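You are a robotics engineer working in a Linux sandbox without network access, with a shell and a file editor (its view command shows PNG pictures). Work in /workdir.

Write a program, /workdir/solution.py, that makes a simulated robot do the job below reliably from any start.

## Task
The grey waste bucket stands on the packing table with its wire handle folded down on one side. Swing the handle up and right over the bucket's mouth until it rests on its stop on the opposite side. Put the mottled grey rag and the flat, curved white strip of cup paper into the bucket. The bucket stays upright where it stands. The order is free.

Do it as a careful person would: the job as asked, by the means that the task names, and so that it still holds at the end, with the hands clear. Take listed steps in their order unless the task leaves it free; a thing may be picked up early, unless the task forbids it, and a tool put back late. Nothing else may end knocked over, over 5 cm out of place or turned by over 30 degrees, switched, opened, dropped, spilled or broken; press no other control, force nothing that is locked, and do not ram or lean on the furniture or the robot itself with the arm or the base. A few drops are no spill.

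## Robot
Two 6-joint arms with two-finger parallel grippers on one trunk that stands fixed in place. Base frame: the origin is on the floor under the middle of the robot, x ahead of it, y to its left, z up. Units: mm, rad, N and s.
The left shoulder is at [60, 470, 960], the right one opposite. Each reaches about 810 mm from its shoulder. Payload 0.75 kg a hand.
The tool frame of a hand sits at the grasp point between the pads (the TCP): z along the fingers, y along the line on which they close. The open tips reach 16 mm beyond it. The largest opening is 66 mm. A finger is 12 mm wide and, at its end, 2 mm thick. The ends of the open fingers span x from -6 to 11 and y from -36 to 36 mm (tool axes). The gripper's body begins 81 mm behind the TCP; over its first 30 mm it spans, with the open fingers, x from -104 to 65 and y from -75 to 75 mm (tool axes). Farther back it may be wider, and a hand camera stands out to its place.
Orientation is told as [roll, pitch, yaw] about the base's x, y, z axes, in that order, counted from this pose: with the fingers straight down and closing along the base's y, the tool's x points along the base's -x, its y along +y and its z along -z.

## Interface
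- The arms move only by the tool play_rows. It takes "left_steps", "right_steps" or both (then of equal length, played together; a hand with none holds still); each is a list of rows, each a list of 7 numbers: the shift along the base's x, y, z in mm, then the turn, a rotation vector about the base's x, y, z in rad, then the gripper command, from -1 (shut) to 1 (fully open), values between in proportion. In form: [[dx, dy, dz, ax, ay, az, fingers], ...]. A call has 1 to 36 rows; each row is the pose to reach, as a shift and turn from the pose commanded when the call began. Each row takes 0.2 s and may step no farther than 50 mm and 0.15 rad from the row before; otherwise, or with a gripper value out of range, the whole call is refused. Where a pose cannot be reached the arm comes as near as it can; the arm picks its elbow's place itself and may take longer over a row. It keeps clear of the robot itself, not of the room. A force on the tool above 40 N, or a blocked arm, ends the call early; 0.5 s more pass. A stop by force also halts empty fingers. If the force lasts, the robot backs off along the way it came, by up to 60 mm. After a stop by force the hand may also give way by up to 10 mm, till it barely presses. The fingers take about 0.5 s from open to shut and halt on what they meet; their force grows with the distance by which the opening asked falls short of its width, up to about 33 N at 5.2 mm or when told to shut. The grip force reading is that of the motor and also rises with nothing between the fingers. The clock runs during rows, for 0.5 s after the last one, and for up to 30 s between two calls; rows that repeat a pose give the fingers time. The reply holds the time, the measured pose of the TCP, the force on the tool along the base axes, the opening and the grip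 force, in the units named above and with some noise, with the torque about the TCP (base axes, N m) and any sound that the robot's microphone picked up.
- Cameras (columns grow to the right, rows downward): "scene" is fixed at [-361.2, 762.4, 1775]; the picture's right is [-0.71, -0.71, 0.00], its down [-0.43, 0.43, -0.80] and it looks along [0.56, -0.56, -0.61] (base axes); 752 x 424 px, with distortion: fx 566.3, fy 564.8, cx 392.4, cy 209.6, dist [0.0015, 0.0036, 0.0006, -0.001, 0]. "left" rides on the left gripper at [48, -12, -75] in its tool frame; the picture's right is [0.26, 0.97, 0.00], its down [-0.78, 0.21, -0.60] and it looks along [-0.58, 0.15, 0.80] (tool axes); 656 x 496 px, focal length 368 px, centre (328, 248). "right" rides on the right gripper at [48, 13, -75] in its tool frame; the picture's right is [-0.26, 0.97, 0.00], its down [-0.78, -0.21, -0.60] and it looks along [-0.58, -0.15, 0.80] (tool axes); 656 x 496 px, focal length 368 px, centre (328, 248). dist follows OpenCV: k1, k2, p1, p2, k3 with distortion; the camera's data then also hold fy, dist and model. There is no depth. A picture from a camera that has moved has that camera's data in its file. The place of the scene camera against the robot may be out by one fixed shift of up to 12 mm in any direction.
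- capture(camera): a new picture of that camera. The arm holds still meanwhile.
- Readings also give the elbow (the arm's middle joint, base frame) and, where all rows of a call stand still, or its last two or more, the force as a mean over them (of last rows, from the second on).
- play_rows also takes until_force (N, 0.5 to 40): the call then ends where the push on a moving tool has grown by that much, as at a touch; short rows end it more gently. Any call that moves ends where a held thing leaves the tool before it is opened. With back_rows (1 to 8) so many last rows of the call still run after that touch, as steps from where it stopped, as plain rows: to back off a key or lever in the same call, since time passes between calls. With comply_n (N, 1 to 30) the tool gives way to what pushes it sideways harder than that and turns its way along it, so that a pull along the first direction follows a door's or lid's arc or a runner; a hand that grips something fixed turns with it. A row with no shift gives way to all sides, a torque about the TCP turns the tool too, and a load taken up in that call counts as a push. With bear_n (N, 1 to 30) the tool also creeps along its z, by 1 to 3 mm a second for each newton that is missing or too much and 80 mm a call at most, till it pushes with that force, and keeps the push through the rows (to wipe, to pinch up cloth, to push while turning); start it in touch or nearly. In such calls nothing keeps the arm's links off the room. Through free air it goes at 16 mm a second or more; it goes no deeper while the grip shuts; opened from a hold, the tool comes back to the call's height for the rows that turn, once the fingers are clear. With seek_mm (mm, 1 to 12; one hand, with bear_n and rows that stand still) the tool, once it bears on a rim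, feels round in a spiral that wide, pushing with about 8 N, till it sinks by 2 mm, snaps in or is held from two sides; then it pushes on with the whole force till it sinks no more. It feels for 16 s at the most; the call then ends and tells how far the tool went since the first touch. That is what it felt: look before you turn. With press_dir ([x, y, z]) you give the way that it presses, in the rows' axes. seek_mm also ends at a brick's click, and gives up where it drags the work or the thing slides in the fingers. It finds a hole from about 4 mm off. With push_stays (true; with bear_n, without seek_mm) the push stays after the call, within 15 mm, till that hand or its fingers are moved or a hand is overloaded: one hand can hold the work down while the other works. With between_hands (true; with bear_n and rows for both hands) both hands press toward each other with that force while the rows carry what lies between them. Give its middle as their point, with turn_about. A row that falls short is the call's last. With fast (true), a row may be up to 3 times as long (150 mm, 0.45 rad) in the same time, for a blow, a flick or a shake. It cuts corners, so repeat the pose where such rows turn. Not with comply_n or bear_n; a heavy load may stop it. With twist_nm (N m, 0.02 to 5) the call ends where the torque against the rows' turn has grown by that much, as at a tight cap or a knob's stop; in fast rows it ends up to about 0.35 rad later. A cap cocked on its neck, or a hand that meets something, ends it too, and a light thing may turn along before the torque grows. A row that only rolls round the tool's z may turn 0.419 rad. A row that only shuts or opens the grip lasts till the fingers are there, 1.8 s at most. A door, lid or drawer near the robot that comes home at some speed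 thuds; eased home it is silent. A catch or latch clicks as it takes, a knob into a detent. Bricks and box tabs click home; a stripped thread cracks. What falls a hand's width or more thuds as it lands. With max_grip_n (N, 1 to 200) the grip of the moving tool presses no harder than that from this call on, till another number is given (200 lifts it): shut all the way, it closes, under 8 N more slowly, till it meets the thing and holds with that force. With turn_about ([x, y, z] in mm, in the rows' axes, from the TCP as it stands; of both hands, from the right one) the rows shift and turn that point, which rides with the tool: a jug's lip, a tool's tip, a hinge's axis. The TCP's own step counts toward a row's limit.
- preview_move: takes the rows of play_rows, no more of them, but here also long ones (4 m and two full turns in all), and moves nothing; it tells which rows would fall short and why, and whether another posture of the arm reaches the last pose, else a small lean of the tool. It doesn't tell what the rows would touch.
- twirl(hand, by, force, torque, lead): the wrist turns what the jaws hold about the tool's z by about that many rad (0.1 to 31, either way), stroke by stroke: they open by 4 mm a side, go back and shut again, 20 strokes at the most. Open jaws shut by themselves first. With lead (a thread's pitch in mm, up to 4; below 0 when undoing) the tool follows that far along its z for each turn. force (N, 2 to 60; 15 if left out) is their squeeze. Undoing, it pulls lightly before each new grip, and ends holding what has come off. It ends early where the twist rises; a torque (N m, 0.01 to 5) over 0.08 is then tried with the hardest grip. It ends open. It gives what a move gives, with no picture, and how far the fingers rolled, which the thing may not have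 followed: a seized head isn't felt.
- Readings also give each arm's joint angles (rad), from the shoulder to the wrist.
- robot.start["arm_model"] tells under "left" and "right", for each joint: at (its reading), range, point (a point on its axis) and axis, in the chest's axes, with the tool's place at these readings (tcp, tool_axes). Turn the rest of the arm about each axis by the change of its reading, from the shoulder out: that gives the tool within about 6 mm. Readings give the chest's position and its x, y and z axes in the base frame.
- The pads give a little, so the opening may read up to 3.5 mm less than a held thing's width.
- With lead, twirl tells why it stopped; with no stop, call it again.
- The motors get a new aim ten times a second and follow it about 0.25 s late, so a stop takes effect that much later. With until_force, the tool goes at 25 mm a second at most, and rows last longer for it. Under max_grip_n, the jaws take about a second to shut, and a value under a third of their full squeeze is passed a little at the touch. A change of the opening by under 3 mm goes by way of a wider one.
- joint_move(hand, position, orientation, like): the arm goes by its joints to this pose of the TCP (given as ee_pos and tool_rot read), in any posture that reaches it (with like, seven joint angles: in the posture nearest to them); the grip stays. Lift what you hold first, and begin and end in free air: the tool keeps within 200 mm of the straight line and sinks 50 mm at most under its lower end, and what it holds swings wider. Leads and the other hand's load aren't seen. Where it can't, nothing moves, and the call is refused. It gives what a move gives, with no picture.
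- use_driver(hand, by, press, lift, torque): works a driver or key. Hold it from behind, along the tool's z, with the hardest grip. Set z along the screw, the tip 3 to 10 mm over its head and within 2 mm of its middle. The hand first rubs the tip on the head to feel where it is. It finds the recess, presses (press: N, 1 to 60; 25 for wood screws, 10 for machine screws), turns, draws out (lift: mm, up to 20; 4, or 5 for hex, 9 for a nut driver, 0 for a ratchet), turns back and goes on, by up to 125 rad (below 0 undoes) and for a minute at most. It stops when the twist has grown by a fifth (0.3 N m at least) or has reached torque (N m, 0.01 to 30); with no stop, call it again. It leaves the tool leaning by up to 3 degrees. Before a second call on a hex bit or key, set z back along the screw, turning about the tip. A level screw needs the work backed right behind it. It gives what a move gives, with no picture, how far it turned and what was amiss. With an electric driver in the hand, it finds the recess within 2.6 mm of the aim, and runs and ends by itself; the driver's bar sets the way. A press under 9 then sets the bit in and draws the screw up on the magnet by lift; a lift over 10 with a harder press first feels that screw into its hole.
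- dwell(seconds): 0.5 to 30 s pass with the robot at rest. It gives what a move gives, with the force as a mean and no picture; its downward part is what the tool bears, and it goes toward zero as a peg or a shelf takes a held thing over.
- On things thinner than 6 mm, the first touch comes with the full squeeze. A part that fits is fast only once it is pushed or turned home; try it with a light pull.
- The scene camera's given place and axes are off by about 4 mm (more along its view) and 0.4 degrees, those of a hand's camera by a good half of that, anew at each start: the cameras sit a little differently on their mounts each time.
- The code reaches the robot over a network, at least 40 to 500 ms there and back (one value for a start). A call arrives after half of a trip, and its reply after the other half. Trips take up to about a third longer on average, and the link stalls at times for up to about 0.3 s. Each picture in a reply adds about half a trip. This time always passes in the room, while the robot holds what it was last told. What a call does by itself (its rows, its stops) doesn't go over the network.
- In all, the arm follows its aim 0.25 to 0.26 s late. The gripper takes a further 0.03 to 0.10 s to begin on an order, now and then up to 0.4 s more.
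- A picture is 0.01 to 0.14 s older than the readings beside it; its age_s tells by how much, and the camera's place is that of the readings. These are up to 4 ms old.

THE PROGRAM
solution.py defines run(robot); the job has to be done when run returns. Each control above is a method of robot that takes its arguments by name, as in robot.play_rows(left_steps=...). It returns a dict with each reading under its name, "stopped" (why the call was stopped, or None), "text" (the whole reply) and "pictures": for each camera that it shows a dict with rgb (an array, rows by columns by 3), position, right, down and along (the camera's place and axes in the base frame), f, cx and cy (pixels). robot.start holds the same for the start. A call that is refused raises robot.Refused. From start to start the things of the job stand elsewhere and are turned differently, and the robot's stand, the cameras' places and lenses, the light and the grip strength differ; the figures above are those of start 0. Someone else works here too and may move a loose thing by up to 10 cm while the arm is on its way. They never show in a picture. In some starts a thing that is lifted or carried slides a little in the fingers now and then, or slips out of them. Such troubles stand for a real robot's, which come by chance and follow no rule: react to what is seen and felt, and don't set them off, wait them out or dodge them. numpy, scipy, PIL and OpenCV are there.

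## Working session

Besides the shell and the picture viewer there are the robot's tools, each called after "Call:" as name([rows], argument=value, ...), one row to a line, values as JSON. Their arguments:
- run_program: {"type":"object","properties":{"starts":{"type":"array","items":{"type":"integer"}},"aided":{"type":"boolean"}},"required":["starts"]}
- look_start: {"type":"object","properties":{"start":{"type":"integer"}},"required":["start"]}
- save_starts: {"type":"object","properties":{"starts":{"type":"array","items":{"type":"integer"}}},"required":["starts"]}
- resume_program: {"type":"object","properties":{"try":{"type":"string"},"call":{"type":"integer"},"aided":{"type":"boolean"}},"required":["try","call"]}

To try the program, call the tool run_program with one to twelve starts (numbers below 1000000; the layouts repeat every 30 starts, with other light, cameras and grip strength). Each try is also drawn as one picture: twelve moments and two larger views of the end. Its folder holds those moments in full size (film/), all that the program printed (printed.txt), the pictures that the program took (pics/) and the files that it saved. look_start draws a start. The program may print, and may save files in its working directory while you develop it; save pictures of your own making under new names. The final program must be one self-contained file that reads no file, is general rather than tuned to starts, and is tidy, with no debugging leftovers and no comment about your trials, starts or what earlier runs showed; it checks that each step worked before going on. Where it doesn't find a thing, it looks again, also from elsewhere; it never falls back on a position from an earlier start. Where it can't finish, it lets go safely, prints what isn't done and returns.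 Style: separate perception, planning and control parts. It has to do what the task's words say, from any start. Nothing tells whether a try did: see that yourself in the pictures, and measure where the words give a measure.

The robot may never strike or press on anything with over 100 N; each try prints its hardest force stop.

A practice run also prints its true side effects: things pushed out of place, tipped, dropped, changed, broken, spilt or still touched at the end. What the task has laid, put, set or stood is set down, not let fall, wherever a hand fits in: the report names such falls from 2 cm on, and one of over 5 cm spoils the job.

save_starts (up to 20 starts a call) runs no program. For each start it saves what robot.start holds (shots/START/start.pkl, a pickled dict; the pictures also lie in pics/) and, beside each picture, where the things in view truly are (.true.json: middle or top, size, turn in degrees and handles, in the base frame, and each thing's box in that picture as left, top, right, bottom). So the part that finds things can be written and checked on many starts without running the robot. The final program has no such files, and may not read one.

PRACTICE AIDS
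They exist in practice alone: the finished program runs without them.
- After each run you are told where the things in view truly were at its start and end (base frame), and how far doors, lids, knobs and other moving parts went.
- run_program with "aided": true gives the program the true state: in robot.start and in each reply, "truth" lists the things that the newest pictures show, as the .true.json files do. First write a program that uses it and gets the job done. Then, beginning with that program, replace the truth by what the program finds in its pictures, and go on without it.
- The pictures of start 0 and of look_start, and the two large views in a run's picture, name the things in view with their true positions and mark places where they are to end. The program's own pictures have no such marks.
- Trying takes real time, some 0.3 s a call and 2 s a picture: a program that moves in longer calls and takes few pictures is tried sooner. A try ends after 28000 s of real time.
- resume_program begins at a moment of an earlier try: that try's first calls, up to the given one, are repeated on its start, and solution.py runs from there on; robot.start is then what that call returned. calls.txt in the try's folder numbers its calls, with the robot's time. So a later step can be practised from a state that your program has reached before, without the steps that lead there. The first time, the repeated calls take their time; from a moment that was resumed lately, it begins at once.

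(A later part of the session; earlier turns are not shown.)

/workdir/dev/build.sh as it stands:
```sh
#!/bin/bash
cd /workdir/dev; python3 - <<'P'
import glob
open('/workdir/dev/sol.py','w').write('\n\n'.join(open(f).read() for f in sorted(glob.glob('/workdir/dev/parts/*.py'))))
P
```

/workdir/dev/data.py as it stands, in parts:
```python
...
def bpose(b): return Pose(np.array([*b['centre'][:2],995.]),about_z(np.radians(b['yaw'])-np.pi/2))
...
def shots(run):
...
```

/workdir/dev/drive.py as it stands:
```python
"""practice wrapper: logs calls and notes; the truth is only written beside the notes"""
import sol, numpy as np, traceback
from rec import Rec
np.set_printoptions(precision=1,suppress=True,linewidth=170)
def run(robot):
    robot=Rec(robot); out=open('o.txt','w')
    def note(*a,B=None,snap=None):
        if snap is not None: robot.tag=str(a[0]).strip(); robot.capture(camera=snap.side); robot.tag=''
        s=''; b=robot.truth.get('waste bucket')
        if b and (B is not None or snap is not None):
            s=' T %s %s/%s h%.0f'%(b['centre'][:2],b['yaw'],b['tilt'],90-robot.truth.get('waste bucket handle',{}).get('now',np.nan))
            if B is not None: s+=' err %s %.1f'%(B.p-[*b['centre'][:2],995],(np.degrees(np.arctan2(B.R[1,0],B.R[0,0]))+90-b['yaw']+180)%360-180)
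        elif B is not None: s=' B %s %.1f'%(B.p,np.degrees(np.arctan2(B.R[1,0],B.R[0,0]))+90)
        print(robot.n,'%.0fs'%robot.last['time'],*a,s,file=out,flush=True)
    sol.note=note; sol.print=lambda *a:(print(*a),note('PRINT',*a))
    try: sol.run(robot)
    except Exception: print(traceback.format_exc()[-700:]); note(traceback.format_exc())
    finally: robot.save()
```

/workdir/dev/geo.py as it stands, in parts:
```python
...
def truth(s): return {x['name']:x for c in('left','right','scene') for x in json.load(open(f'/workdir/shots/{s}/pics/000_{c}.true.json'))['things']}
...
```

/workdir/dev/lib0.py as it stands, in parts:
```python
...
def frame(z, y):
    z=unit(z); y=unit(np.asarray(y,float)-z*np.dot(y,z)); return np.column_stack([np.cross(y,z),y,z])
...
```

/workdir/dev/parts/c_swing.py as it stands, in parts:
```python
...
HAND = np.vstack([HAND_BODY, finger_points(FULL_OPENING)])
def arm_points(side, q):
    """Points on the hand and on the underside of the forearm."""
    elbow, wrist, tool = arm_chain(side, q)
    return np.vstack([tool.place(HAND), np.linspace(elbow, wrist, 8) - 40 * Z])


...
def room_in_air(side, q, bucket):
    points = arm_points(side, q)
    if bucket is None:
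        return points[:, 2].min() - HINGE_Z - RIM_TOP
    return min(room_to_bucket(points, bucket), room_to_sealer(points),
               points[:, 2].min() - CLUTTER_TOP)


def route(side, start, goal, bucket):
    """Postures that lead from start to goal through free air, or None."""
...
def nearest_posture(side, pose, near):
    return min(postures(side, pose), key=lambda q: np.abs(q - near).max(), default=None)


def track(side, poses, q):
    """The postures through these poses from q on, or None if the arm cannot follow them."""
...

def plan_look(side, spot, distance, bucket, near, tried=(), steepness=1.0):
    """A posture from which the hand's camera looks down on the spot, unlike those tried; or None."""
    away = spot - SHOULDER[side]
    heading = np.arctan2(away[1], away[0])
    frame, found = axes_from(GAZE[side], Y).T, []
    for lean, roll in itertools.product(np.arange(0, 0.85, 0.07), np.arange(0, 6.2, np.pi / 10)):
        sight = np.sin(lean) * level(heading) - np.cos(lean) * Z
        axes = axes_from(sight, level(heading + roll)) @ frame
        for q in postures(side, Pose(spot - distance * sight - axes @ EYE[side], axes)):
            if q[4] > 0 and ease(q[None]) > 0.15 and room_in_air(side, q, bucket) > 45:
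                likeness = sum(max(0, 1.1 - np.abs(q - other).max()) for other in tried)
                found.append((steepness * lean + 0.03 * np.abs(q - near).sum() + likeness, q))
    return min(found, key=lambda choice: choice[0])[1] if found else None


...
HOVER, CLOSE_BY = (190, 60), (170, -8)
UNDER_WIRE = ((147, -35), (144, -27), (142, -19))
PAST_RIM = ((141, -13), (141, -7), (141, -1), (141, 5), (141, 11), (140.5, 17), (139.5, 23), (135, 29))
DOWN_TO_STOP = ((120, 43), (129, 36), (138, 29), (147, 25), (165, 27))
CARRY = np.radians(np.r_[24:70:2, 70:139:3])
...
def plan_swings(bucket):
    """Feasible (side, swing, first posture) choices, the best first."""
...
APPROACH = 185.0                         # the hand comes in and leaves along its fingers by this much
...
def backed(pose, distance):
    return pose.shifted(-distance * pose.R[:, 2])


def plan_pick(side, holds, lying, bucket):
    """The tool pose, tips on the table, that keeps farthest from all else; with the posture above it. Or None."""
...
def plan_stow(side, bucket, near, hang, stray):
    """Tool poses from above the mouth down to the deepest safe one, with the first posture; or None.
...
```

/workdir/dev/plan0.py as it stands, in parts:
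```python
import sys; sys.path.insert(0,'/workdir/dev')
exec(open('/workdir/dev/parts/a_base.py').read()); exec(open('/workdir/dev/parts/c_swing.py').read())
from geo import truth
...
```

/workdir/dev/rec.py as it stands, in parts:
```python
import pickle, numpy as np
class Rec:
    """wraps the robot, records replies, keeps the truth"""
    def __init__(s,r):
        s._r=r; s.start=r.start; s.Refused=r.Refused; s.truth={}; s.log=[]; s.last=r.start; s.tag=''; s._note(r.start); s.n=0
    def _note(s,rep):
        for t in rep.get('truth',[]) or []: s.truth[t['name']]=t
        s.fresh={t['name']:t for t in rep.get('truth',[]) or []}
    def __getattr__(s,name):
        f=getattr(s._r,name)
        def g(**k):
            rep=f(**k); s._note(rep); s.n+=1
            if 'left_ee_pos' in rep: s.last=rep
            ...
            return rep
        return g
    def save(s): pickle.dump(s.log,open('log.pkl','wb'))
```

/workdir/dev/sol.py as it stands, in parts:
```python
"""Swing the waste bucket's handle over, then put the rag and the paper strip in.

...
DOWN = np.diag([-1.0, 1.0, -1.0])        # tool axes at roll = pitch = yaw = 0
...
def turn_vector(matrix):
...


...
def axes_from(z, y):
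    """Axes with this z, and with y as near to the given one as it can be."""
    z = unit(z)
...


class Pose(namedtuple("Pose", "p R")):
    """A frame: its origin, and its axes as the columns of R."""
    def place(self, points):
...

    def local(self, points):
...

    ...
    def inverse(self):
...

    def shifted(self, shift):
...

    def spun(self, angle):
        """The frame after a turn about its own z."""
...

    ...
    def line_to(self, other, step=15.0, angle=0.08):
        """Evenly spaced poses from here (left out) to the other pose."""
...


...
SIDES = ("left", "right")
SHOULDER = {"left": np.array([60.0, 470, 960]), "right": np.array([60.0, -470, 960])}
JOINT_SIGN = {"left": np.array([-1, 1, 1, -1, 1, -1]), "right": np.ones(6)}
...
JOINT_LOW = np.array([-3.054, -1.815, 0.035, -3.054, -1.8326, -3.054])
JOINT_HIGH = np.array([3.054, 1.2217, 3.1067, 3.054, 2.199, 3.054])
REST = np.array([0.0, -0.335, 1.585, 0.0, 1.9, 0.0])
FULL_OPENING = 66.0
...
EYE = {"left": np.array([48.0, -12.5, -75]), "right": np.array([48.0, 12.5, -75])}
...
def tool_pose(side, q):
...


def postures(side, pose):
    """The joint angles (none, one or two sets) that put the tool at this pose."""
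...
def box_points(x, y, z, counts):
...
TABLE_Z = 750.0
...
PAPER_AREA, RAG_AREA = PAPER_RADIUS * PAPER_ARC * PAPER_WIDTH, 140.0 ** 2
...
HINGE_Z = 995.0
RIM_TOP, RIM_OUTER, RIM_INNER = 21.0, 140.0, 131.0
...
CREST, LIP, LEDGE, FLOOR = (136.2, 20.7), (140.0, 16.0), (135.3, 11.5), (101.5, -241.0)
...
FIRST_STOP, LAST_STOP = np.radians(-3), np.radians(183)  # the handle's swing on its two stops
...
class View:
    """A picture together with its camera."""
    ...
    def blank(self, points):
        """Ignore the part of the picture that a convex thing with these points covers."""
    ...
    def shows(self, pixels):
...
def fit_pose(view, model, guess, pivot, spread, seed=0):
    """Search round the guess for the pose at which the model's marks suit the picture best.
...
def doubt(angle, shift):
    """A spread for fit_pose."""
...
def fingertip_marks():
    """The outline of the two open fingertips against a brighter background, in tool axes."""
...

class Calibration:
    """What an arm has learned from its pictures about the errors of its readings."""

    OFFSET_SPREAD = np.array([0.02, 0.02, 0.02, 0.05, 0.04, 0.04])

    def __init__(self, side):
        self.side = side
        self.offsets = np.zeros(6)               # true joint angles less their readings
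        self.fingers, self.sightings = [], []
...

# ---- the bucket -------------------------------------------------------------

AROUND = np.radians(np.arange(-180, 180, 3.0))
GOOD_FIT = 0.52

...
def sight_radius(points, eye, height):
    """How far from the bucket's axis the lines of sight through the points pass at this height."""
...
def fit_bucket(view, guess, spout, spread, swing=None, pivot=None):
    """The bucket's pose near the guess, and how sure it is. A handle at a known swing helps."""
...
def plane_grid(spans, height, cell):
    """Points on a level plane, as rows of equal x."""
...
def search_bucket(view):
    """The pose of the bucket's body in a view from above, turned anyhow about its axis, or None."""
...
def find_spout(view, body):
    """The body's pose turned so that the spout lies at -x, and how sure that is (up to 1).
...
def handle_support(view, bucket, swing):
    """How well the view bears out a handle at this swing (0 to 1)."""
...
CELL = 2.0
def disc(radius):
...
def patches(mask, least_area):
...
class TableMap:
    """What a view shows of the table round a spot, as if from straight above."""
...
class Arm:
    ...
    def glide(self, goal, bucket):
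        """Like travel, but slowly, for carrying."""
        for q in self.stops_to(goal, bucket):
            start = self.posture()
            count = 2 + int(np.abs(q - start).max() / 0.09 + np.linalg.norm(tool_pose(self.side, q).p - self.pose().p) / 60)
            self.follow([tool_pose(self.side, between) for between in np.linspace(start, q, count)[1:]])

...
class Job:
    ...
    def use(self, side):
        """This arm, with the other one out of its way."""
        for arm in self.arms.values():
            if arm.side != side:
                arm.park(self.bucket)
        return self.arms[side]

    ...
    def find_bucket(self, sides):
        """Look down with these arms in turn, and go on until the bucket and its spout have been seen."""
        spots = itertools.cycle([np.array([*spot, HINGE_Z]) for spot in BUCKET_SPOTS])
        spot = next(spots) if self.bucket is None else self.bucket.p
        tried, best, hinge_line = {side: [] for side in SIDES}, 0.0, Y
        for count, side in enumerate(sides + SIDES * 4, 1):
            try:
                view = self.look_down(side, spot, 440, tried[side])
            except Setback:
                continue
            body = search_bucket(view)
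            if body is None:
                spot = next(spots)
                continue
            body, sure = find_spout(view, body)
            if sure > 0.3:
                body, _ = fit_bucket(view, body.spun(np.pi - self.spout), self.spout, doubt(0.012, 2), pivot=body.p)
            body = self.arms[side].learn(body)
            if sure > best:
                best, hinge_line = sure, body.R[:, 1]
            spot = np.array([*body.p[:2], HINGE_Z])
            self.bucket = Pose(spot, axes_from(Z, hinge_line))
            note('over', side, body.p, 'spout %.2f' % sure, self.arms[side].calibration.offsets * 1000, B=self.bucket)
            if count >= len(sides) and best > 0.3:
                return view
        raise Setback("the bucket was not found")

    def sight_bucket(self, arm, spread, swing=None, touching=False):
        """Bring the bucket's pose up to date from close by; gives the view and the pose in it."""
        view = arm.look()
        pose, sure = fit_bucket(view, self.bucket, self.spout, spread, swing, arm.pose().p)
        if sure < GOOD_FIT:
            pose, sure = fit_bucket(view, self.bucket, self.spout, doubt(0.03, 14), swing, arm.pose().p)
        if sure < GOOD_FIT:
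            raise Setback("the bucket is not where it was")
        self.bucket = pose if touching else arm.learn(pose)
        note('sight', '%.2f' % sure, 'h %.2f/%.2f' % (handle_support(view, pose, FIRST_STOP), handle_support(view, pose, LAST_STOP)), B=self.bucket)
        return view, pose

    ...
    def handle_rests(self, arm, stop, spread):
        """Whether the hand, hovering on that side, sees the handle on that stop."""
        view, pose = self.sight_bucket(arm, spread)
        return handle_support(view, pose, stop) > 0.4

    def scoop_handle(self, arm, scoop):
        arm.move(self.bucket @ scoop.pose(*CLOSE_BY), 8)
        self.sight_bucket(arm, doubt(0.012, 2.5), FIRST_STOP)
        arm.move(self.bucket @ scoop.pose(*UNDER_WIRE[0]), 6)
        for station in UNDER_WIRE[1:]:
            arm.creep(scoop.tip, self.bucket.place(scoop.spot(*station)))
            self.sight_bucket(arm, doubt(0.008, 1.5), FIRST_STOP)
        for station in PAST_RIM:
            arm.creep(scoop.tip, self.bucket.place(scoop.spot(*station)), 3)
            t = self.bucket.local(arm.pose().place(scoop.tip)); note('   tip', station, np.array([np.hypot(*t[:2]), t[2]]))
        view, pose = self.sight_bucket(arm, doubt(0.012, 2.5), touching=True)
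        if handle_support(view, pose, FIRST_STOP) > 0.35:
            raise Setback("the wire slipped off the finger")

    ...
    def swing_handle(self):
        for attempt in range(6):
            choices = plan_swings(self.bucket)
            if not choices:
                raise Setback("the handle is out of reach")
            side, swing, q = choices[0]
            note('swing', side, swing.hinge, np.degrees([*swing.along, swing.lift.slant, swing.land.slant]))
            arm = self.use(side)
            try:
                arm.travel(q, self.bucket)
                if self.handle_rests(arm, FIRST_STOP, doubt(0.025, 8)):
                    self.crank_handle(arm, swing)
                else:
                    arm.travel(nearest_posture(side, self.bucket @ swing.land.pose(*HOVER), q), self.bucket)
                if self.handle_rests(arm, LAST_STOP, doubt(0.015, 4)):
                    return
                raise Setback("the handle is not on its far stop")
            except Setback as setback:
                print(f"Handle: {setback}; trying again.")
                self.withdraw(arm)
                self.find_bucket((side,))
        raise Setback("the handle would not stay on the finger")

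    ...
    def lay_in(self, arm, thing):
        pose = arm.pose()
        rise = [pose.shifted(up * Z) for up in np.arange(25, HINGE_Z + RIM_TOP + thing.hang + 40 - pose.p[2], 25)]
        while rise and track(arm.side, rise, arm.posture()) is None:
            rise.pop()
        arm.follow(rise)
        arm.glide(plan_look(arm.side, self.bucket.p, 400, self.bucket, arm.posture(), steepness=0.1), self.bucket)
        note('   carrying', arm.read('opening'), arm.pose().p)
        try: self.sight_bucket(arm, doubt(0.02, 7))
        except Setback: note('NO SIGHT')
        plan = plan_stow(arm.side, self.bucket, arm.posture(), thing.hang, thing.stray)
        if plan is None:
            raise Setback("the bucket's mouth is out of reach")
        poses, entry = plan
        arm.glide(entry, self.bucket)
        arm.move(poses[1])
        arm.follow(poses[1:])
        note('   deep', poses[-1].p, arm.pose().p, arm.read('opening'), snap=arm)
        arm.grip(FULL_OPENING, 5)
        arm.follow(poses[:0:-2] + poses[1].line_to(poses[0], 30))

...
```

View /workdir/v/a.png

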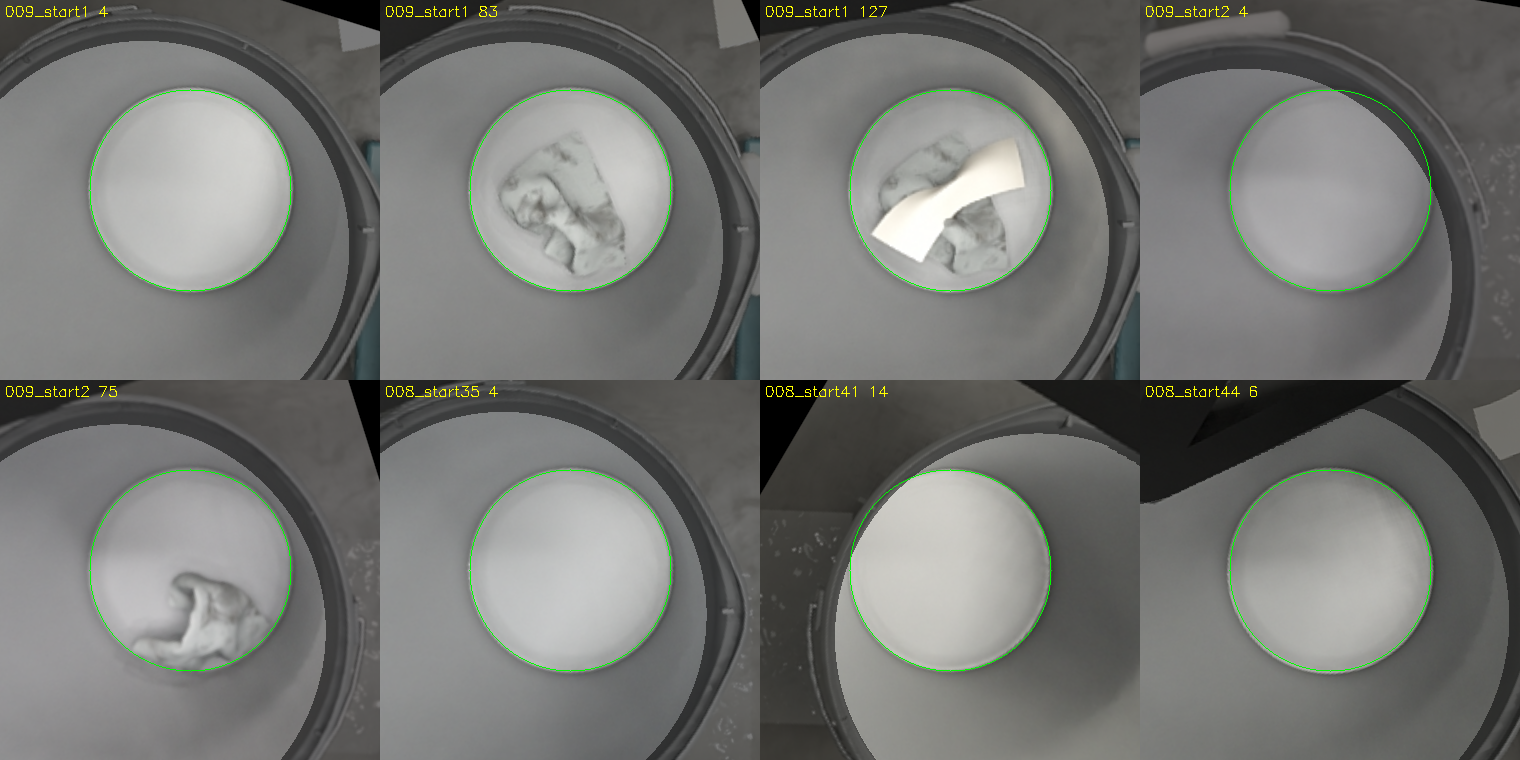

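```bash
cd /workdir/dev && python3 - <<'E'
import re
p='parts/b_see.py'; s=open(p).read()
a=s.index('class Calibration:'); b=s.index('# ---- the bucket ----')
s=s[:a]+'''def find_fingers(picture, tool):
    """How far from their nominal place the open fingers show in a hand's picture, in tool axes; or None."""
    view, marks = View(picture), fingertip_marks()
    seen, merit = fit_pose(view, lambda _: marks, tool, view.frame.p, doubt(0.002, 2.0))
    return tool.local(seen.p) if merit > 0.5 * len(marks.points) else None


# The bucket's pose in tool axes, seen at these joint readings; unmoved since the sighting before, or not.
Sighting = namedtuple("Sighting", "side angles seen unmoved")


class Calibration:
    """The offsets of both arms' joint readings.

    They are learned from sightings of the bucket, which is level, has a known
    height and mostly stands where it stood at the sighting before.
    """

    SPREAD = np.array([0.02, 0.02, 0.02, 0.05, 0.04, 0.04])

    def __init__(self):
        self.offsets = {side: np.zeros(6) for side in SIDES}     # true angles less their readings
        self.sightings = []

    def misfit(self, values, sightings):
        offsets = dict(zip(SIDES, values.reshape(2, 6)))
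        rows, before = [offsets[side] / self.SPREAD for side in SIDES], None
        for side, angles, seen, unmoved in sightings:
            bucket = tool_pose(side, angles + offsets[side]) @ seen
            distance = np.linalg.norm(seen.p - EYE[side])
            rows += [bucket.R[:2, 2] / 0.007, (bucket.p[2:] - HINGE_Z) / (0.5 + 0.012 * distance)]
            if unmoved and before is not None:
                rows.append((bucket.p - before.p)[:2] / (2 + 0.004 * distance))
            before = bucket
        return np.concatenate(rows)

    def add(self, side, angles, seen):
        options = [self.sightings + [Sighting(side, angles, seen, unmoved)] for unmoved in (False, True)]
        fits = [least_squares(self.misfit, np.concatenate([self.offsets[side] for side in SIDES]), args=(option,),
                              loss="soft_l1", f_scale=2.0, x_scale=0.01, ftol=1e-4) for option in options]
        unmoved = int(fits[1].cost < fits[0].cost + 5)
        self.sightings, self.offsets = options[unmoved], dict(zip(SIDES, fits[unmoved].x.reshape(2, 6)))


'''+s[b:]
s+='''

# ---- what lies in the bucket ------------------------------------------------

def bucket_inside(view, bucket):
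    """Log brightness of the inside as seen from above, with masks of all that shows of it and of its floor."""
    grid = plane_grid([(-180, 180)] * 2, FLOOR[1], CELL)
    colours, shown = view.colours(bucket.place(grid))
    shown &= sight_radius(grid, bucket.local(view.frame.p), RIM_TOP) < RIM_INNER - 8
    floor = shown & (np.hypot(grid[..., 0], grid[..., 1]) < FLOOR[0] - 12)
    return ndimage.gaussian_filter(colours.mean(2), 0.8), shown, floor


def rag_in_bucket(view, bucket):
    """Whether dark mottles and folds show on the bucket's smooth floor."""
    light, _, floor = bucket_inside(view, bucket)
    mottles = floor & (cv2.morphologyEx(light, cv2.MORPH_BLACKHAT, disc(12)) > 0.08)
    note('   mottles', mottles.sum() * CELL ** 2, floor.sum() * CELL ** 2)
    return mottles.sum() * CELL ** 2 > 400


def paper_in_bucket(view, bucket):
    """Whether something much whiter than the bucket's floor shows inside it."""
    light, shown, floor = bucket_inside(view, bucket)
    if not floor.any():
        return False
    white = shown & (light > np.median(light[floor]) + 0.2) & (cv2.morphologyEx(light, cv2.MORPH_TOPHAT, disc(42)) > 0.25)
    note('   white', white.sum() * CELL ** 2)
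    return bool(patches(white, 0.1 * PAPER_AREA))
'''
open(p,'w').write(s)

p='parts/c_swing.py'; s=open(p).read()
s=s.replace('''def plan_look(side, spot, distance, bucket, near, tried=(), steepness=1.0):''','''def plan_look(side, spot, distance, bucket, near, tried=(), least_lean=0.0):''')
s=s.replace("np.arange(0, 0.85, 0.07), np.arange(0, 6.2, np.pi / 10)","np.arange(least_lean, 0.85, 0.07), np.arange(0, 6.2, np.pi / 10)")
s=s.replace("(steepness * lean + 0.03","(lean + 0.03")
open(p,'w').write(s)
E
cat > parts/d_arm.py <<'E'
# =============================================================================
# Control
# =============================================================================


class Setback(Exception):
    """A step did not work out."""


class Slip(Setback):
    """The fingers felt their load go; it may only have shifted or folded."""


JOINT_PLAY = np.array([6, 38, 16, 5, 7, 5]) * 1e-3    # how far an aim must reverse before its joint follows
EMPTY_OPENING = 0.6                                   # shut fingers read less than this with nothing between them


class Arm:
    """One arm. It corrects its readings by what it has seen, and leads each joint by that joint's lag."""

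    def __init__(self, robot, side, calibration):
        self.robot, self.side, self.calibration = robot, side, calibration
        self.reading = robot.start
        self.aim = self.angles()                 # what the motors were last told
        self.sense = np.zeros(6)                 # the way in which each joint was last driven
        self.opening = FULL_OPENING
        self.finger_shifts = []
        self.parked = True

    # ---- sensing

    def read(self, name):
        return self.reading[f"{self.side}_{name}"]

    def read_pose(self):
        return Pose(np.array(self.read("ee_pos"), float),
                    Rotation.from_euler("xyz", self.read("tool_rot")).as_matrix() @ DOWN)

    def angles(self):
        coarse = np.delete(self.read("joint angles"), 2) * JOINT_SIGN[self.side]
        fine = nearest_posture(self.side, self.read_pose(), coarse)
        return fine if fine is not None and np.abs(fine - coarse).max() < 0.01 else coarse

    def posture(self):
        return self.angles() + self.calibration.offsets[self.side]

    def pose(self):
        return tool_pose(self.side, self.posture())

    def look(self):
        """A view from the open hand. Its fingers show how the camera really sits on it."""
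        picture = self.robot.capture(camera=self.side)["pictures"][self.side]
        shift = find_fingers(picture, self.read_pose()) if len(self.finger_shifts) < 7 else None
        if shift is not None:
            self.finger_shifts.append(shift)
        view = View(picture, self.side)
        mount = self.read_pose().inverse() @ view.frame
        view.frame = self.pose() @ mount.shifted(-np.median(self.finger_shifts or [np.zeros(3)], axis=0))
        return view

    def learn(self, bucket):
        """Calibrate on the bucket as just seen; gives its pose by the corrected readings."""
        seen = self.pose().inverse() @ bucket
        self.calibration.add(self.side, self.angles(), seen)
        note('   cal', self.calibration.sightings[-1].unmoved, *(np.round(o * 1000).astype(int) for o in self.calibration.offsets.values()))
        return self.pose() @ seen

    def holds_something(self):
        if self.opening > 0:
            return False
        widths = []
        for _ in range(3):
            self.reading = self.robot.dwell(seconds=0.5)
            widths.append(self.read("opening"))
        note('   widths', widths)
        return np.mean(widths) > EMPTY_OPENING

    # ---- moving

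    def command(self, control, **arguments):
        try:
            self.reading = control(**arguments)
        except self.robot.Refused as refusal:
            raise Setback(f"the {self.side} arm refused a move: {refusal}") from refusal
        stop = self.reading["stopped"]
        if stop:
            note('   STOP', stop[:90], self.read('force'))
            self.aim = self.angles()
            raise (Slip if "left the tool" in stop else Setback)(f"the {self.side} arm was stopped: {stop}")

    def stops_to(self, goal, bucket):
        stops = None if goal is None else route(self.side, self.posture(), goal, bucket)
        if stops is None:
            raise Setback(f"there is no free way for the {self.side} arm")
        self.parked = False
        return stops

    def travel(self, goal, bucket):
        """Go to a posture through free air."""
        for q in self.stops_to(goal, bucket):
            aim = np.clip(q - self.calibration.offsets[self.side], JOINT_LOW + 0.02, JOINT_HIGH - 0.02)
            before, pose = self.posture(), tool_pose(self.side, aim)
            self.command(self.robot.joint_move, hand=self.side, position=pose.p.tolist(),
                         orientation=Rotation.from_matrix(pose.R @ DOWN).as_euler("xyz").tolist(),
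                         like=np.insert(aim * JOINT_SIGN[self.side], 2, 0.0).tolist())
            self.aim, self.sense = aim, np.sign(q - before)
            if np.abs(self.posture() - q).max() > 0.15:
                self.aim = self.angles()
                raise Setback(f"the {self.side} arm did not get through")

    def glide(self, goal, bucket):
        """Like travel, but slowly, for carrying."""
        for q in self.stops_to(goal, bucket):
            start, way = self.posture(), np.linalg.norm(tool_pose(self.side, q).p - self.pose().p)
            count = 2 + int(np.abs(q - start).max() / 0.09 + way / 60)
            self.follow([tool_pose(self.side, between) for between in np.linspace(start, q, count)[1:]])

    def park(self, bucket):
        if not self.parked:
            self.travel(REST, bucket)
            self.parked = True

    def rows(self, rows, **options):
        self.command(self.robot.play_rows, **{f"{self.side}_steps": rows}, **options)

    def play(self, aims, openings):
        """Send the motors through these postures."""
        steps, last, opening = [], tool_pose(self.side, self.aim), self.opening
        origin = last
        for aim, following in zip(aims, openings):
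            line = last.line_to(tool_pose(self.side, aim), 45, 0.14)
            steps += zip(line, np.linspace(opening, following, len(line) + 1)[1:])
            last, opening = line[-1], following
        for first in range(0, len(steps), 36):
            batch = steps[first:first + 36]
            self.rows([[*map(float, pose.p - origin.p), *map(float, turn_vector(pose.R @ origin.R.T)),
                        float(2 * width / FULL_OPENING - 1)] for pose, width in batch])
            origin, self.opening = batch[-1]
        self.aim = aims[-1]

    def follow(self, poses, openings=None):
        """Take the tool through these poses, with these openings of the fingers."""
        q = self.posture()
        path = track(self.side, poses, q)
        if path is None:
            raise Setback(f"a pose is out of the {self.side} arm's reach")
        lag, aims = q - self.aim, []
        for target in path:
            moving = np.abs(target - q) > 0.0012
            sense = np.where(moving, np.sign(target - q), self.sense)
            lag = lag - (sense - self.sense) * JOINT_PLAY / 2
            q, self.sense = np.where(moving, target, q), sense
            aims.append(q - lag)
        try:
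            self.play(aims, [self.opening] * len(aims) if openings is None else openings)
        except Slip:
            if self.opening == 0 and not self.holds_something():
                raise
            done = 1 + np.abs(path - self.posture()).max(1).argmin()
            if done < len(poses):
                self.follow(poses[done:], openings and openings[done:])
        if np.linalg.norm(self.pose().p - poses[-1].p) > 35:
            raise Setback(f"the {self.side} arm did not get through")

    def move(self, pose, step=15.0):
        self.follow(self.pose().line_to(pose, step))

    def creep(self, point, goal, step=4.0):
        """Bring a point of the tool to the goal by a pure shift, which spares the wrist any reversal."""
        pose = self.pose()
        self.move(pose.shifted(goal - pose.place(point)), step)

    def grip(self, opening, rows=3, **options):
        self.opening = opening
        for _ in range(6):
            try:
                return self.rows([[0, 0, 0, 0, 0, 0, float(2 * opening / FULL_OPENING - 1)]] * rows, **options)
            except Slip:                         # paper that buckles or cloth that folds feels like one
                continue

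    def pinch(self):
        """Press the open fingertips lightly on the table and shut them there."""
        self.grip(FULL_OPENING, 6, bear_n=4, press_dir=[0, 0, -1])
        self.grip(0.65 * FULL_OPENING, 2)
        self.grip(0.0)
E
cat > parts/e_job.py <<'E'
# hang: how far it dangles below the fingers; stray: how far off the bucket's axis it may be let go
Thing = namedtuple("Thing", "name find recheck in_bucket holds hang stray")
RAG = Thing("rag", find_rag, recheck_rag, rag_in_bucket, rag_holds, 140, 70)
PAPER = Thing("paper strip", find_paper, recheck_paper, paper_in_bucket, paper_holds, 70, 35)

BUCKET_SPOTS = ((450, 50), (450, -130), (450, 200), (600, 50), (320, 50))
TABLE_SPOTS = ((320, 240), (320, -240), (280, 60), (280, -60), (330, 430), (330, -400), (500, 240), (500, -200))


class Job:
    def __init__(self, robot):
        calibration = Calibration()
        self.arms = {side: Arm(robot, side, calibration) for side in SIDES}
        self.bucket = None
        self.spout = np.pi                       # its bearing in the bucket's frame
        self.handle_touched = False
        self.last_seen = {}

    def other(self, arm):
        return self.arms[SIDES[1 - SIDES.index(arm.side)]]

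    def use(self, side):
        """This arm, with the other one out of its way."""
        self.other(self.arms[side]).park(self.bucket)
        return self.arms[side]

    def look_down(self, side, spot, distance, tried):
        arm = self.use(side)
        q = plan_look(side, spot, distance, self.bucket, arm.posture(), tried)
        arm.travel(q, self.bucket)
        tried.append(q)
        return arm.look()

    def withdraw(self, arm):
        """Open the hand and draw it back along its fingers until it is in free air."""
        arm.grip(FULL_OPENING)
        for _ in range(5):
            if room_in_air(arm.side, arm.posture(), self.bucket) > 20:
                return
            arm.move(backed(arm.pose(), 40).shifted(8 * Z))

    # ---- the bucket

    def note_bucket(self, arm, body):
        """Take the bucket's place from its body's pose in a view from above; gives that pose corrected."""
        body = arm.learn(body)
        self.bucket = Pose(np.array([*body.p[:2], HINGE_Z]), np.eye(3) if self.bucket is None else self.bucket.R)
        note('over', arm.side, body.p, B=self.bucket)
        return body

    def bucket_views(self, sides):
        """Look down with these arms in turn; yields the arm, its view and the body's pose where it shows."""
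        spots = itertools.cycle([np.array([*spot, HINGE_Z]) for spot in BUCKET_SPOTS])
        spot = next(spots) if self.bucket is None else self.bucket.p
        tried = {side: [] for side in SIDES}
        for side in sides:
            try:
                view = self.look_down(side, spot, 440, tried[side])
            except Setback as setback:
                note('no look', setback)
                continue
            body = search_bucket(view)
            if body is not None:
                yield self.arms[side], view, body
            spot = next(spots) if body is None else self.bucket.p

    def find_bucket(self, sides):
        """Look with these arms, and go on until the bucket's spout, and so its hinge line, has been seen."""
        best = 0.3
        for count, (arm, view, body) in enumerate(self.bucket_views(sides + SIDES * 4), 1):
            body, sure = find_spout(view, body)
            if sure > 0.3:
                body, _ = fit_bucket(view, body.spun(np.pi - self.spout), self.spout, doubt(0.012, 2), pivot=body.p)
            body = self.note_bucket(arm, body)
            note('   spout %.2f' % sure)
            if sure > best:
                best, self.bucket = sure, Pose(self.bucket.p, axes_from(Z, body.R[:, 1]))
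            if count >= len(sides) and best > 0.3:
                return
        raise Setback("the bucket was not found")

    def sight_bucket(self, arm, spread, swing=None, touching=False):
        """Bring the bucket's pose up to date from close by; gives the view and the pose in it."""
        view = arm.look()
        pose, sure = fit_bucket(view, self.bucket, self.spout, spread, swing, arm.pose().p)
        if sure < SURE_FIT:
            wider = fit_bucket(view, self.bucket, self.spout, doubt(0.03, 14), swing, arm.pose().p)
            note('   wider %.2f %.2f' % (sure, wider[1]))
            if wider[1] > sure + 0.08:
                pose, sure = wider
        if sure < GOOD_FIT:
            raise Setback("the bucket is not where it was")
        jump = pose.p - self.bucket.p
        self.bucket = pose if touching else arm.learn(pose)
        note('sight', '%.2f' % sure, 'jump', jump, 'h %.2f/%.2f' % (handle_support(view, pose, FIRST_STOP), handle_support(view, pose, LAST_STOP)), B=self.bucket)
        return view, pose

    # ---- the handle

    def handle_rests(self, arm, stop, spread):
        """Whether the hand, hovering on that side, sees the handle on that stop."""
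        view, pose = self.sight_bucket(arm, spread)
        return handle_support(view, pose, stop) > 0.4

    def scoop_handle(self, arm, scoop):
        arm.move(self.bucket @ scoop.pose(*CLOSE_BY), 8)
        self.sight_bucket(arm, doubt(0.012, 2.5), FIRST_STOP)
        arm.move(self.bucket @ scoop.pose(*UNDER_WIRE[0]), 6)
        for station in UNDER_WIRE[1:]:
            arm.creep(scoop.tip, self.bucket.place(scoop.spot(*station)))
            self.sight_bucket(arm, doubt(0.008, 1.5), FIRST_STOP)
        self.handle_touched = True
        for station in PAST_RIM:
            arm.creep(scoop.tip, self.bucket.place(scoop.spot(*station)), 3)
        view, pose = self.sight_bucket(arm, doubt(0.012, 2.5), touching=True)
        if handle_support(view, pose, FIRST_STOP) > 0.35:
            raise Setback("the wire slipped off the finger")

    def crank_handle(self, arm, swing):
        self.scoop_handle(arm, swing.lift)
        for part in np.array_split(CARRY, 4):
            poses, openings = zip(*map(swing.carry, part))
            arm.follow([self.bucket @ pose for pose in poses], openings)
        self.sight_bucket(arm, doubt(0.02, 5), touching=True)
        for station in DOWN_TO_STOP:
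            arm.creep(swing.land.tip, self.bucket.place(swing.land.spot(*station)))
        arm.move(self.bucket @ swing.land.pose(*HOVER))

    def try_swing(self, arm, swing, q):
        arm.travel(q, self.bucket)
        if self.handle_rests(arm, FIRST_STOP, doubt(0.025, 8)):
            self.crank_handle(arm, swing)
        else:
            arm.travel(nearest_posture(arm.side, self.bucket @ swing.land.pose(*HOVER), q), self.bucket)
        if not self.handle_rests(arm, LAST_STOP, doubt(0.015, 4)):
            raise Setback("it is not on its far stop")
        if not self.handle_touched:
            self.bucket, self.spout = self.bucket.spun(np.pi), np.pi - self.spout
            raise Setback("it starts on the other side")

    def swing_handle(self):
        sides = ("left", "left", "right", "right")
        for _ in range(6):
            self.find_bucket(sides)
            choices = plan_swings(self.bucket)
            if not choices:
                raise Setback("the handle is out of reach")
            side, swing, q = choices[0]
            note('swing', side, swing.hinge, np.degrees([*swing.along, swing.lift.slant, swing.land.slant]))
            arm, sides = self.use(side), (side,)
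            try:
                return self.try_swing(arm, swing, q)
            except Setback as setback:
                print(f"Handle: {setback}.")
                self.withdraw(arm)
        raise Setback("every attempt failed")

    # ---- the rag and the paper

    def search_table(self, thing):
        """How the thing lies on the table."""
        spots = [np.array([*spot, TABLE_Z]) for spot in TABLE_SPOTS]
        if thing.name in self.last_seen:
            spots.sort(key=lambda spot: np.linalg.norm(spot - self.last_seen[thing.name]))
        for spot in spots:
            try:
                table = TableMap(self.look_down("left" if spot[1] > 0 else "right", spot, 560, []), self.bucket, spot)
            except Setback as setback:
                note('no look', setback)
                continue
            found = {other.name: other.find(table) for other in (RAG, PAPER)}
            self.last_seen.update({name: lying.pose.p for name, lying in found.items() if lying})
            if found[thing.name]:
                return found[thing.name]
        raise Setback("it was not found")

    def pick_up(self, arm, thing, lying, grasp, above):
        """Gives the tool pose in which the thing was grasped."""
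        hold = lying.pose.inverse() @ grasp
        note('pick', thing.name, lying.pose.p, grasp.p, grasp.R[:, 2], grasp.R[:, 1])
        arm.travel(above, self.bucket)
        for back in (90, 40, 14):
            pose = thing.recheck(arm.look(), self.bucket, lying, grasp.p)
            if pose is None:
                raise Setback("it is no longer where it lay")
            lying, grasp = lying._replace(pose=pose), pose @ hold
            arm.move(backed(grasp, back), 15 if back > 20 else 6)
        arm.creep(np.zeros(3), backed(grasp, 5).p)
        arm.pinch()
        note('   pinch', lying.pose.p, grasp.local(arm.pose().p), arm.read('opening'))
        if not arm.holds_something():
            raise Setback("the fingers missed it")
        return arm.pose()

    def carry_over(self, arm, thing):
        """Hold the thing over the bucket's mouth; gives the poses that lead down from there."""
        plan = plan_stow(arm.side, self.bucket, arm.posture(), thing.hang, thing.stray)
        if plan is None:
            raise Setback("the bucket's mouth is out of reach")
        poses, entry = plan
        arm.glide(entry, self.bucket)
        return poses

    def watch_bucket(self, carrier, thing):
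        """Let the other hand see, past the carrying one, where the bucket stands now."""
        watcher = self.other(carrier)
        view = watcher.look()
        view.blank(carrier.pose().place(HAND))
        view.blank(carrier.pose().p + box_points((-40, 40), (-40, 40), (-thing.hang, 0), (2, 2, 2)))
        body = search_bucket(view)
        if body is None:
            raise Setback("the bucket is not where it was")
        self.note_bucket(watcher, body)

    def lay_in(self, arm, thing):
        arm.move(backed(arm.pose(), APPROACH), 20)
        pose = arm.pose()
        rise = [pose.shifted(up * Z) for up in np.arange(25, HINGE_Z + RIM_TOP + thing.hang + 40 - pose.p[2], 25)]
        while track(arm.side, rise, arm.posture()) is None:
            rise.pop()
        if rise:
            arm.follow(rise)
        self.carry_over(arm, thing)
        note('   carrying', arm.read('opening'), arm.pose().p, snap=arm)
        self.watch_bucket(arm, thing)
        poses = self.carry_over(arm, thing)
        try:
            arm.move(poses[1])
            arm.follow(poses[1:])
            note('   deep', poses[-1].p, arm.pose().p, arm.read('opening'), snap=arm)
            arm.grip(FULL_OPENING, 5)
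        finally:
            passed = [pose for pose in poses[:0:-1] if pose.p[2] > arm.pose().p[2]]
            arm.follow(passed + poses[1].line_to(poses[0], 30))

    def put_back(self, arm, grasp, above):
        arm.glide(above, self.bucket)
        arm.move(backed(grasp, 10))

    def fetch(self, thing):
        """One attempt to bring the thing from the table into the bucket."""
        lying = self.search_table(thing)
        for side in sorted(SIDES, key=lambda side: np.linalg.norm(SHOULDER[side] - lying.pose.p)):
            plan = plan_pick(side, thing.holds(lying), lying, self.bucket)
            if plan is not None:
                break
        else:
            raise Setback("there is no room to grasp it")
        arm, (grasp, above) = self.use(side), plan
        watcher = self.other(arm)
        try:
            watcher.travel(plan_look(watcher.side, self.bucket.p, 500, self.bucket, REST, least_lean=0.63), self.bucket)
            grasp = self.pick_up(arm, thing, lying, grasp, above)
            self.lay_in(arm, thing)
        except Setback as setback:
            print(f"{thing.name.capitalize()}: {setback}.")
            note('   at', arm.pose().p, snap=arm)
            self.last_seen[thing.name] = arm.pose().p
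            if arm.holds_something():
                self.put_back(arm, grasp, above)
            self.withdraw(arm)

    def seen_in_bucket(self, thing):
        sides = sorted(SIDES, key=lambda side: np.linalg.norm(SHOULDER[side] - self.bucket.p))
        for arm, view, body in itertools.islice(self.bucket_views(sides * 3), 2):
            self.note_bucket(arm, body)
            if thing.in_bucket(view, body):
                return True
        return False

    def put_away(self, thing):
        if self.bucket is None:
            raise Setback("the bucket was not found")
        for _ in range(5):
            self.fetch(thing)
            if self.seen_in_bucket(thing):
                return
        raise Setback("every attempt failed")

    def clear_hands(self):
        for arm in self.arms.values():
            if not arm.parked:
                self.withdraw(arm)
                arm.park(self.bucket)


def run(robot):
    job = Job(robot)
    steps = (("swing the handle over", job.swing_handle),
             ("put the rag into the bucket", lambda: job.put_away(RAG)),
             ("put the paper strip into the bucket", lambda: job.put_away(PAPER)),
             ("take the hands away", job.clear_hands))
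    for name, step in steps:
        try:
            step()
            print(f"Done: {name}.")
        except Setback as setback:
            print(f"NOT DONE: {name} ({setback}).")
E
sed -i 's/^GOOD_FIT = 0.52/GOOD_FIT, SURE_FIT = 0.5, 0.75/' parts/b_see.py; ./build.sh
cat > t21.py <<'E'
from data import *
import sol, geo
sol.note=lambda *a,**k:print('   ',*a,end='')
for run in ['009_start1','009_start2']+['008_start%d'%k for k in (30,35,36,37,39,41,42,43,44,45,46,47)]:
    for d in shots(run):
        if (run[2]=='8' and d['n'] in (4,14)) or (run[2]=='9' and d['n'] in ((83,127) if run[-1]=='1' else (75,))):
            v=View(d['pic'],d['side']); B=search_bucket(v); print(run,d['n'],end=''); r=rag_in_bucket(v,B),paper_in_bucket(v,B); print(r,end=' | ')
    print()
from scipy.spatial.distance import cdist
for s in range(30):
    B=bpose(geo.truth(s)['waste bucket']); o=f'{s} {B.p[:2]}'
    for side,w,th in (('right','left',RAG),('left','right',PAPER)):
        qw=plan_look(w,B.p,500,B,REST,least_lean=.63); poses,q=plan_stow(side,B,REST,th.hang,th.stray)
        o+=f' | {tool_pose(w,qw).p} gap {cdist(arm_points(w,qw),arm_points(side,q)).min():.0f} z {poses[-1].p[2]:.0f}' if qw is not None else ' NONE'
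    print(o)
E
python3 t21.py
```

```text
009_start1 83       mottles 5536.0 25172.0       white 644.0(np.True_, False) | 009_start1 127       mottles 4052.0 25172.0       white 6484.0(np.True_, True) | 
009_start2 75       mottles 3876.0 25172.0       white 1028.0(np.True_, False) | 
008_start30 4       mottles 0.0 25172.0       white 0.0(np.False_, False) | 008_start30 14       mottles 0.0 25160.0       white 0.0(np.False_, False) | 
008_start35 4       mottles 0.0 25172.0       white 0.0(np.False_, False) | 008_start35 14       mottles 0.0 25172.0       white 0.0(np.False_, False) | 
008_start36 4       mottles 0.0 25172.0       white 0.0(np.False_, False) | 008_start36 14       mottles 0.0 25172.0       white 0.0(np.False_, False) | 
008_start37 4       mottles 0.0 25172.0       white 0.0(np.False_, False) | 008_start37 14       mottles 0.0 25172.0       white 0.0(np.False_, False) | 
008_start39 4       mottles 0.0 25172.0       white 0.0(np.False_, False) | 008_start39 14       mottles 0.0 25172.0       white 0.0(np.False_, False) | 
008_start41 4       mottles 0.0 25172.0       white 0.0(np.False_, False) | 008_start41 14       mottles 0.0 25172.0       white 0.0(np.False_, False) | 
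008_start42 4       mottles 0.0 25172.0       white 0.0(np.False_, False) | 
008_start43 4       mottles 0.0 25172.0       white 0.0(np.False_, False) | 008_start43 14       mottles 0.0 25172.0       white 0.0(np.False_, False) | 
008_start44 4       mottles 0.0 25172.0       white 0.0(np.False_, False) | 008_start44 14       mottles 0.0 25172.0       white 0.0(np.False_, False) | 
008_start45 4       mottles 0.0 25172.0       white 0.0(np.False_, False) | 
008_start46 4       mottles 0.0 25048.0       white 0.0(np.False_, False) | 008_start46 14       mottles 0.0 25172.0       white 0.0(np.False_, False) | 
008_start47 4       mottles 0.0 25172.0       white 0.0(np.False_, False) | 008_start47 14       mottles 0.0 24244.0       white 0.0(np.False_, False) | 
0 [430. 113.] | [ 243.7  265.4 1330.4] gap 205 z 1004 | [ 290.3  -75.7 1334.6] gap 175 z 860
1 [484.  94.] | [ 291.4  238.4 1330.4] gap 202 z 1016 | [ 329.8  -83.  1334.6] gap 179 z 884
2 [491. -23.] | [ 324.2  142.2 1334.6] gap 191 z 956 | [ 310.3 -182.  1330.4] gap 204 z 992
3 [437.  67.] | [ 258.7  228.7 1330.4] gap 205 z 968 | [ 288.6 -114.9 1334.6] gap 188 z 884
4 [470.  61.] | [ 286.2  216.5 1330.4] gap 206 z 992 | [ 313.5 -114.  1334.6] gap 197 z 896
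5 [447.  41.] | [ 271.7  205.9 1330.4] gap 204 z 968 | [ 292.2 -135.5 1334.6] gap 198 z 896
6 [383.  24.] | [ 226.3  206.7 1330.4] gap 197 z 920 | [ 235.2 -166.  1330.4] gap 200 z 884
7 [434.  54.] | [ 259.   219.2 1330.4] gap 206 z 968 | [ 284.2 -126.8 1334.6] gap 189 z 884
8 [453. -20.] | [ 287.5  154.8 1330.4] gap 182 z 920 | [ 280.4 -187.7 1330.4] gap 204 z 932
9 [448.  64.] | [ 268.   223.8 1330.4] gap 204 z 968 | [ 296.7 -115.5 1334.6] gap 186 z 884
10 [508.  86.] | [ 313.   227.1 1330.4] gap 197 z 1016 | [ 347.9  -85.7 1334.6] gap 197 z 908
11 [456.  88.] | [ 269.7  240.4 1330.4] gap 208 z 992 | [ 306.7  -93.2 1334.6] gap 184 z 884
12 [466.  91.] | [ 277.2  240.3 1330.4] gap 200 z 1004 | [ 315.   -88.8 1334.6] gap 182 z 884
13 [355.  57.] | [ 199.5  240.7 1330.4] gap 199 z 920 | [ 220.6 -142.7 1330.4] gap 189 z 860
14 [484.  25.] | [ 304.2  185.1 1330.4] gap 198 z 968 | [ 318.8 -141.9 1334.6] gap 198 z 920
15 [498.  80.] | [ 305.7  224.8 1330.4] gap 199 z 1016 | [ 338.9  -92.7 1334.6] gap 190 z 896
16 [462.  -6.] | [ 292.2  164.5 1330.4] gap 197 z 956 | [ 290.  -174.4 1330.4] gap 203 z 932
17 [442. 139.] | [ 247.8  281.2 1330.4] gap 202 z 1052 | [ 303.3  -50.4 1334.6] gap 173 z 860
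18 [449.  61.] | [ 269.4  221.2 1330.4] gap 203 z 968 | [ 297.  -117.9 1334.6] gap 186 z 884
19 [477.  59.] | [ 292.3  213.3 1330.4] gap 205 z 992 | [ 318.8 -114.4 1334.6] gap 195 z 896
20 [435.   3.] | [ 269.4  177.7 1330.4] gap 188 z 920 | [ 270.5 -172.7 1330.4] gap 203 z 908
21 [411.  50.] | [ 242.   221.4 1330.4] gap 203 z 956 | [ 260.4 -137.8 1330.4] gap 194 z 884
22 [413.  66.] | [ 240.3  233.7 1330.4] gap 210 z 968 | [ 270.1 -120.3 1334.6] gap 178 z 860
23 [434.  12.] | [ 267.   185.3 1330.4] gap 196 z 920 | [ 271.4 -165.4 1330.4] gap 203 z 908
24 [544.  78.] | [ 345.2  213.7 1330.4] gap 189 z 1064 | [ 376.3  -86.3 1334.6] gap 195 z 932
25 [339.  83.] | [ 182.7  266.1 1330.4] gap 214 z 956 | [ 213.3 -122.3 1330.4] gap 191 z 860
26 [535.  44.] | [ 349.4  187.8 1334.6] gap 195 z 1016 | [ 363.7 -116.5 1334.6] gap 198 z 992
27 [460. 116.] | [ 267.3  260.2 1330.4] gap 206 z 1016 | [ 314.   -67.9 1334.6] gap 172 z 860
28 [414.  61.] | [ 242.1  229.5 1330.4] gap 203 z 956 | [ 270.1 -124.5 1334.6] gap 178 z 872
29 [476.  24.] | [ 298.   186.  1330.4] gap 199 z 968 | [ 312.3 -144.2 1334.6] gap 198 z 920
```

```bash
cd /workdir && sed -i 's/patches(white, 0.1 \* PAPER_AREA)/patches(white, 0.18 * PAPER_AREA)/' dev/parts/b_see.py && dev/build.sh && cat > solution.py <<'E'
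import sys
sys.path.insert(0,'/workdir/dev')
from drive import run
E
```

```text
(no output)
```

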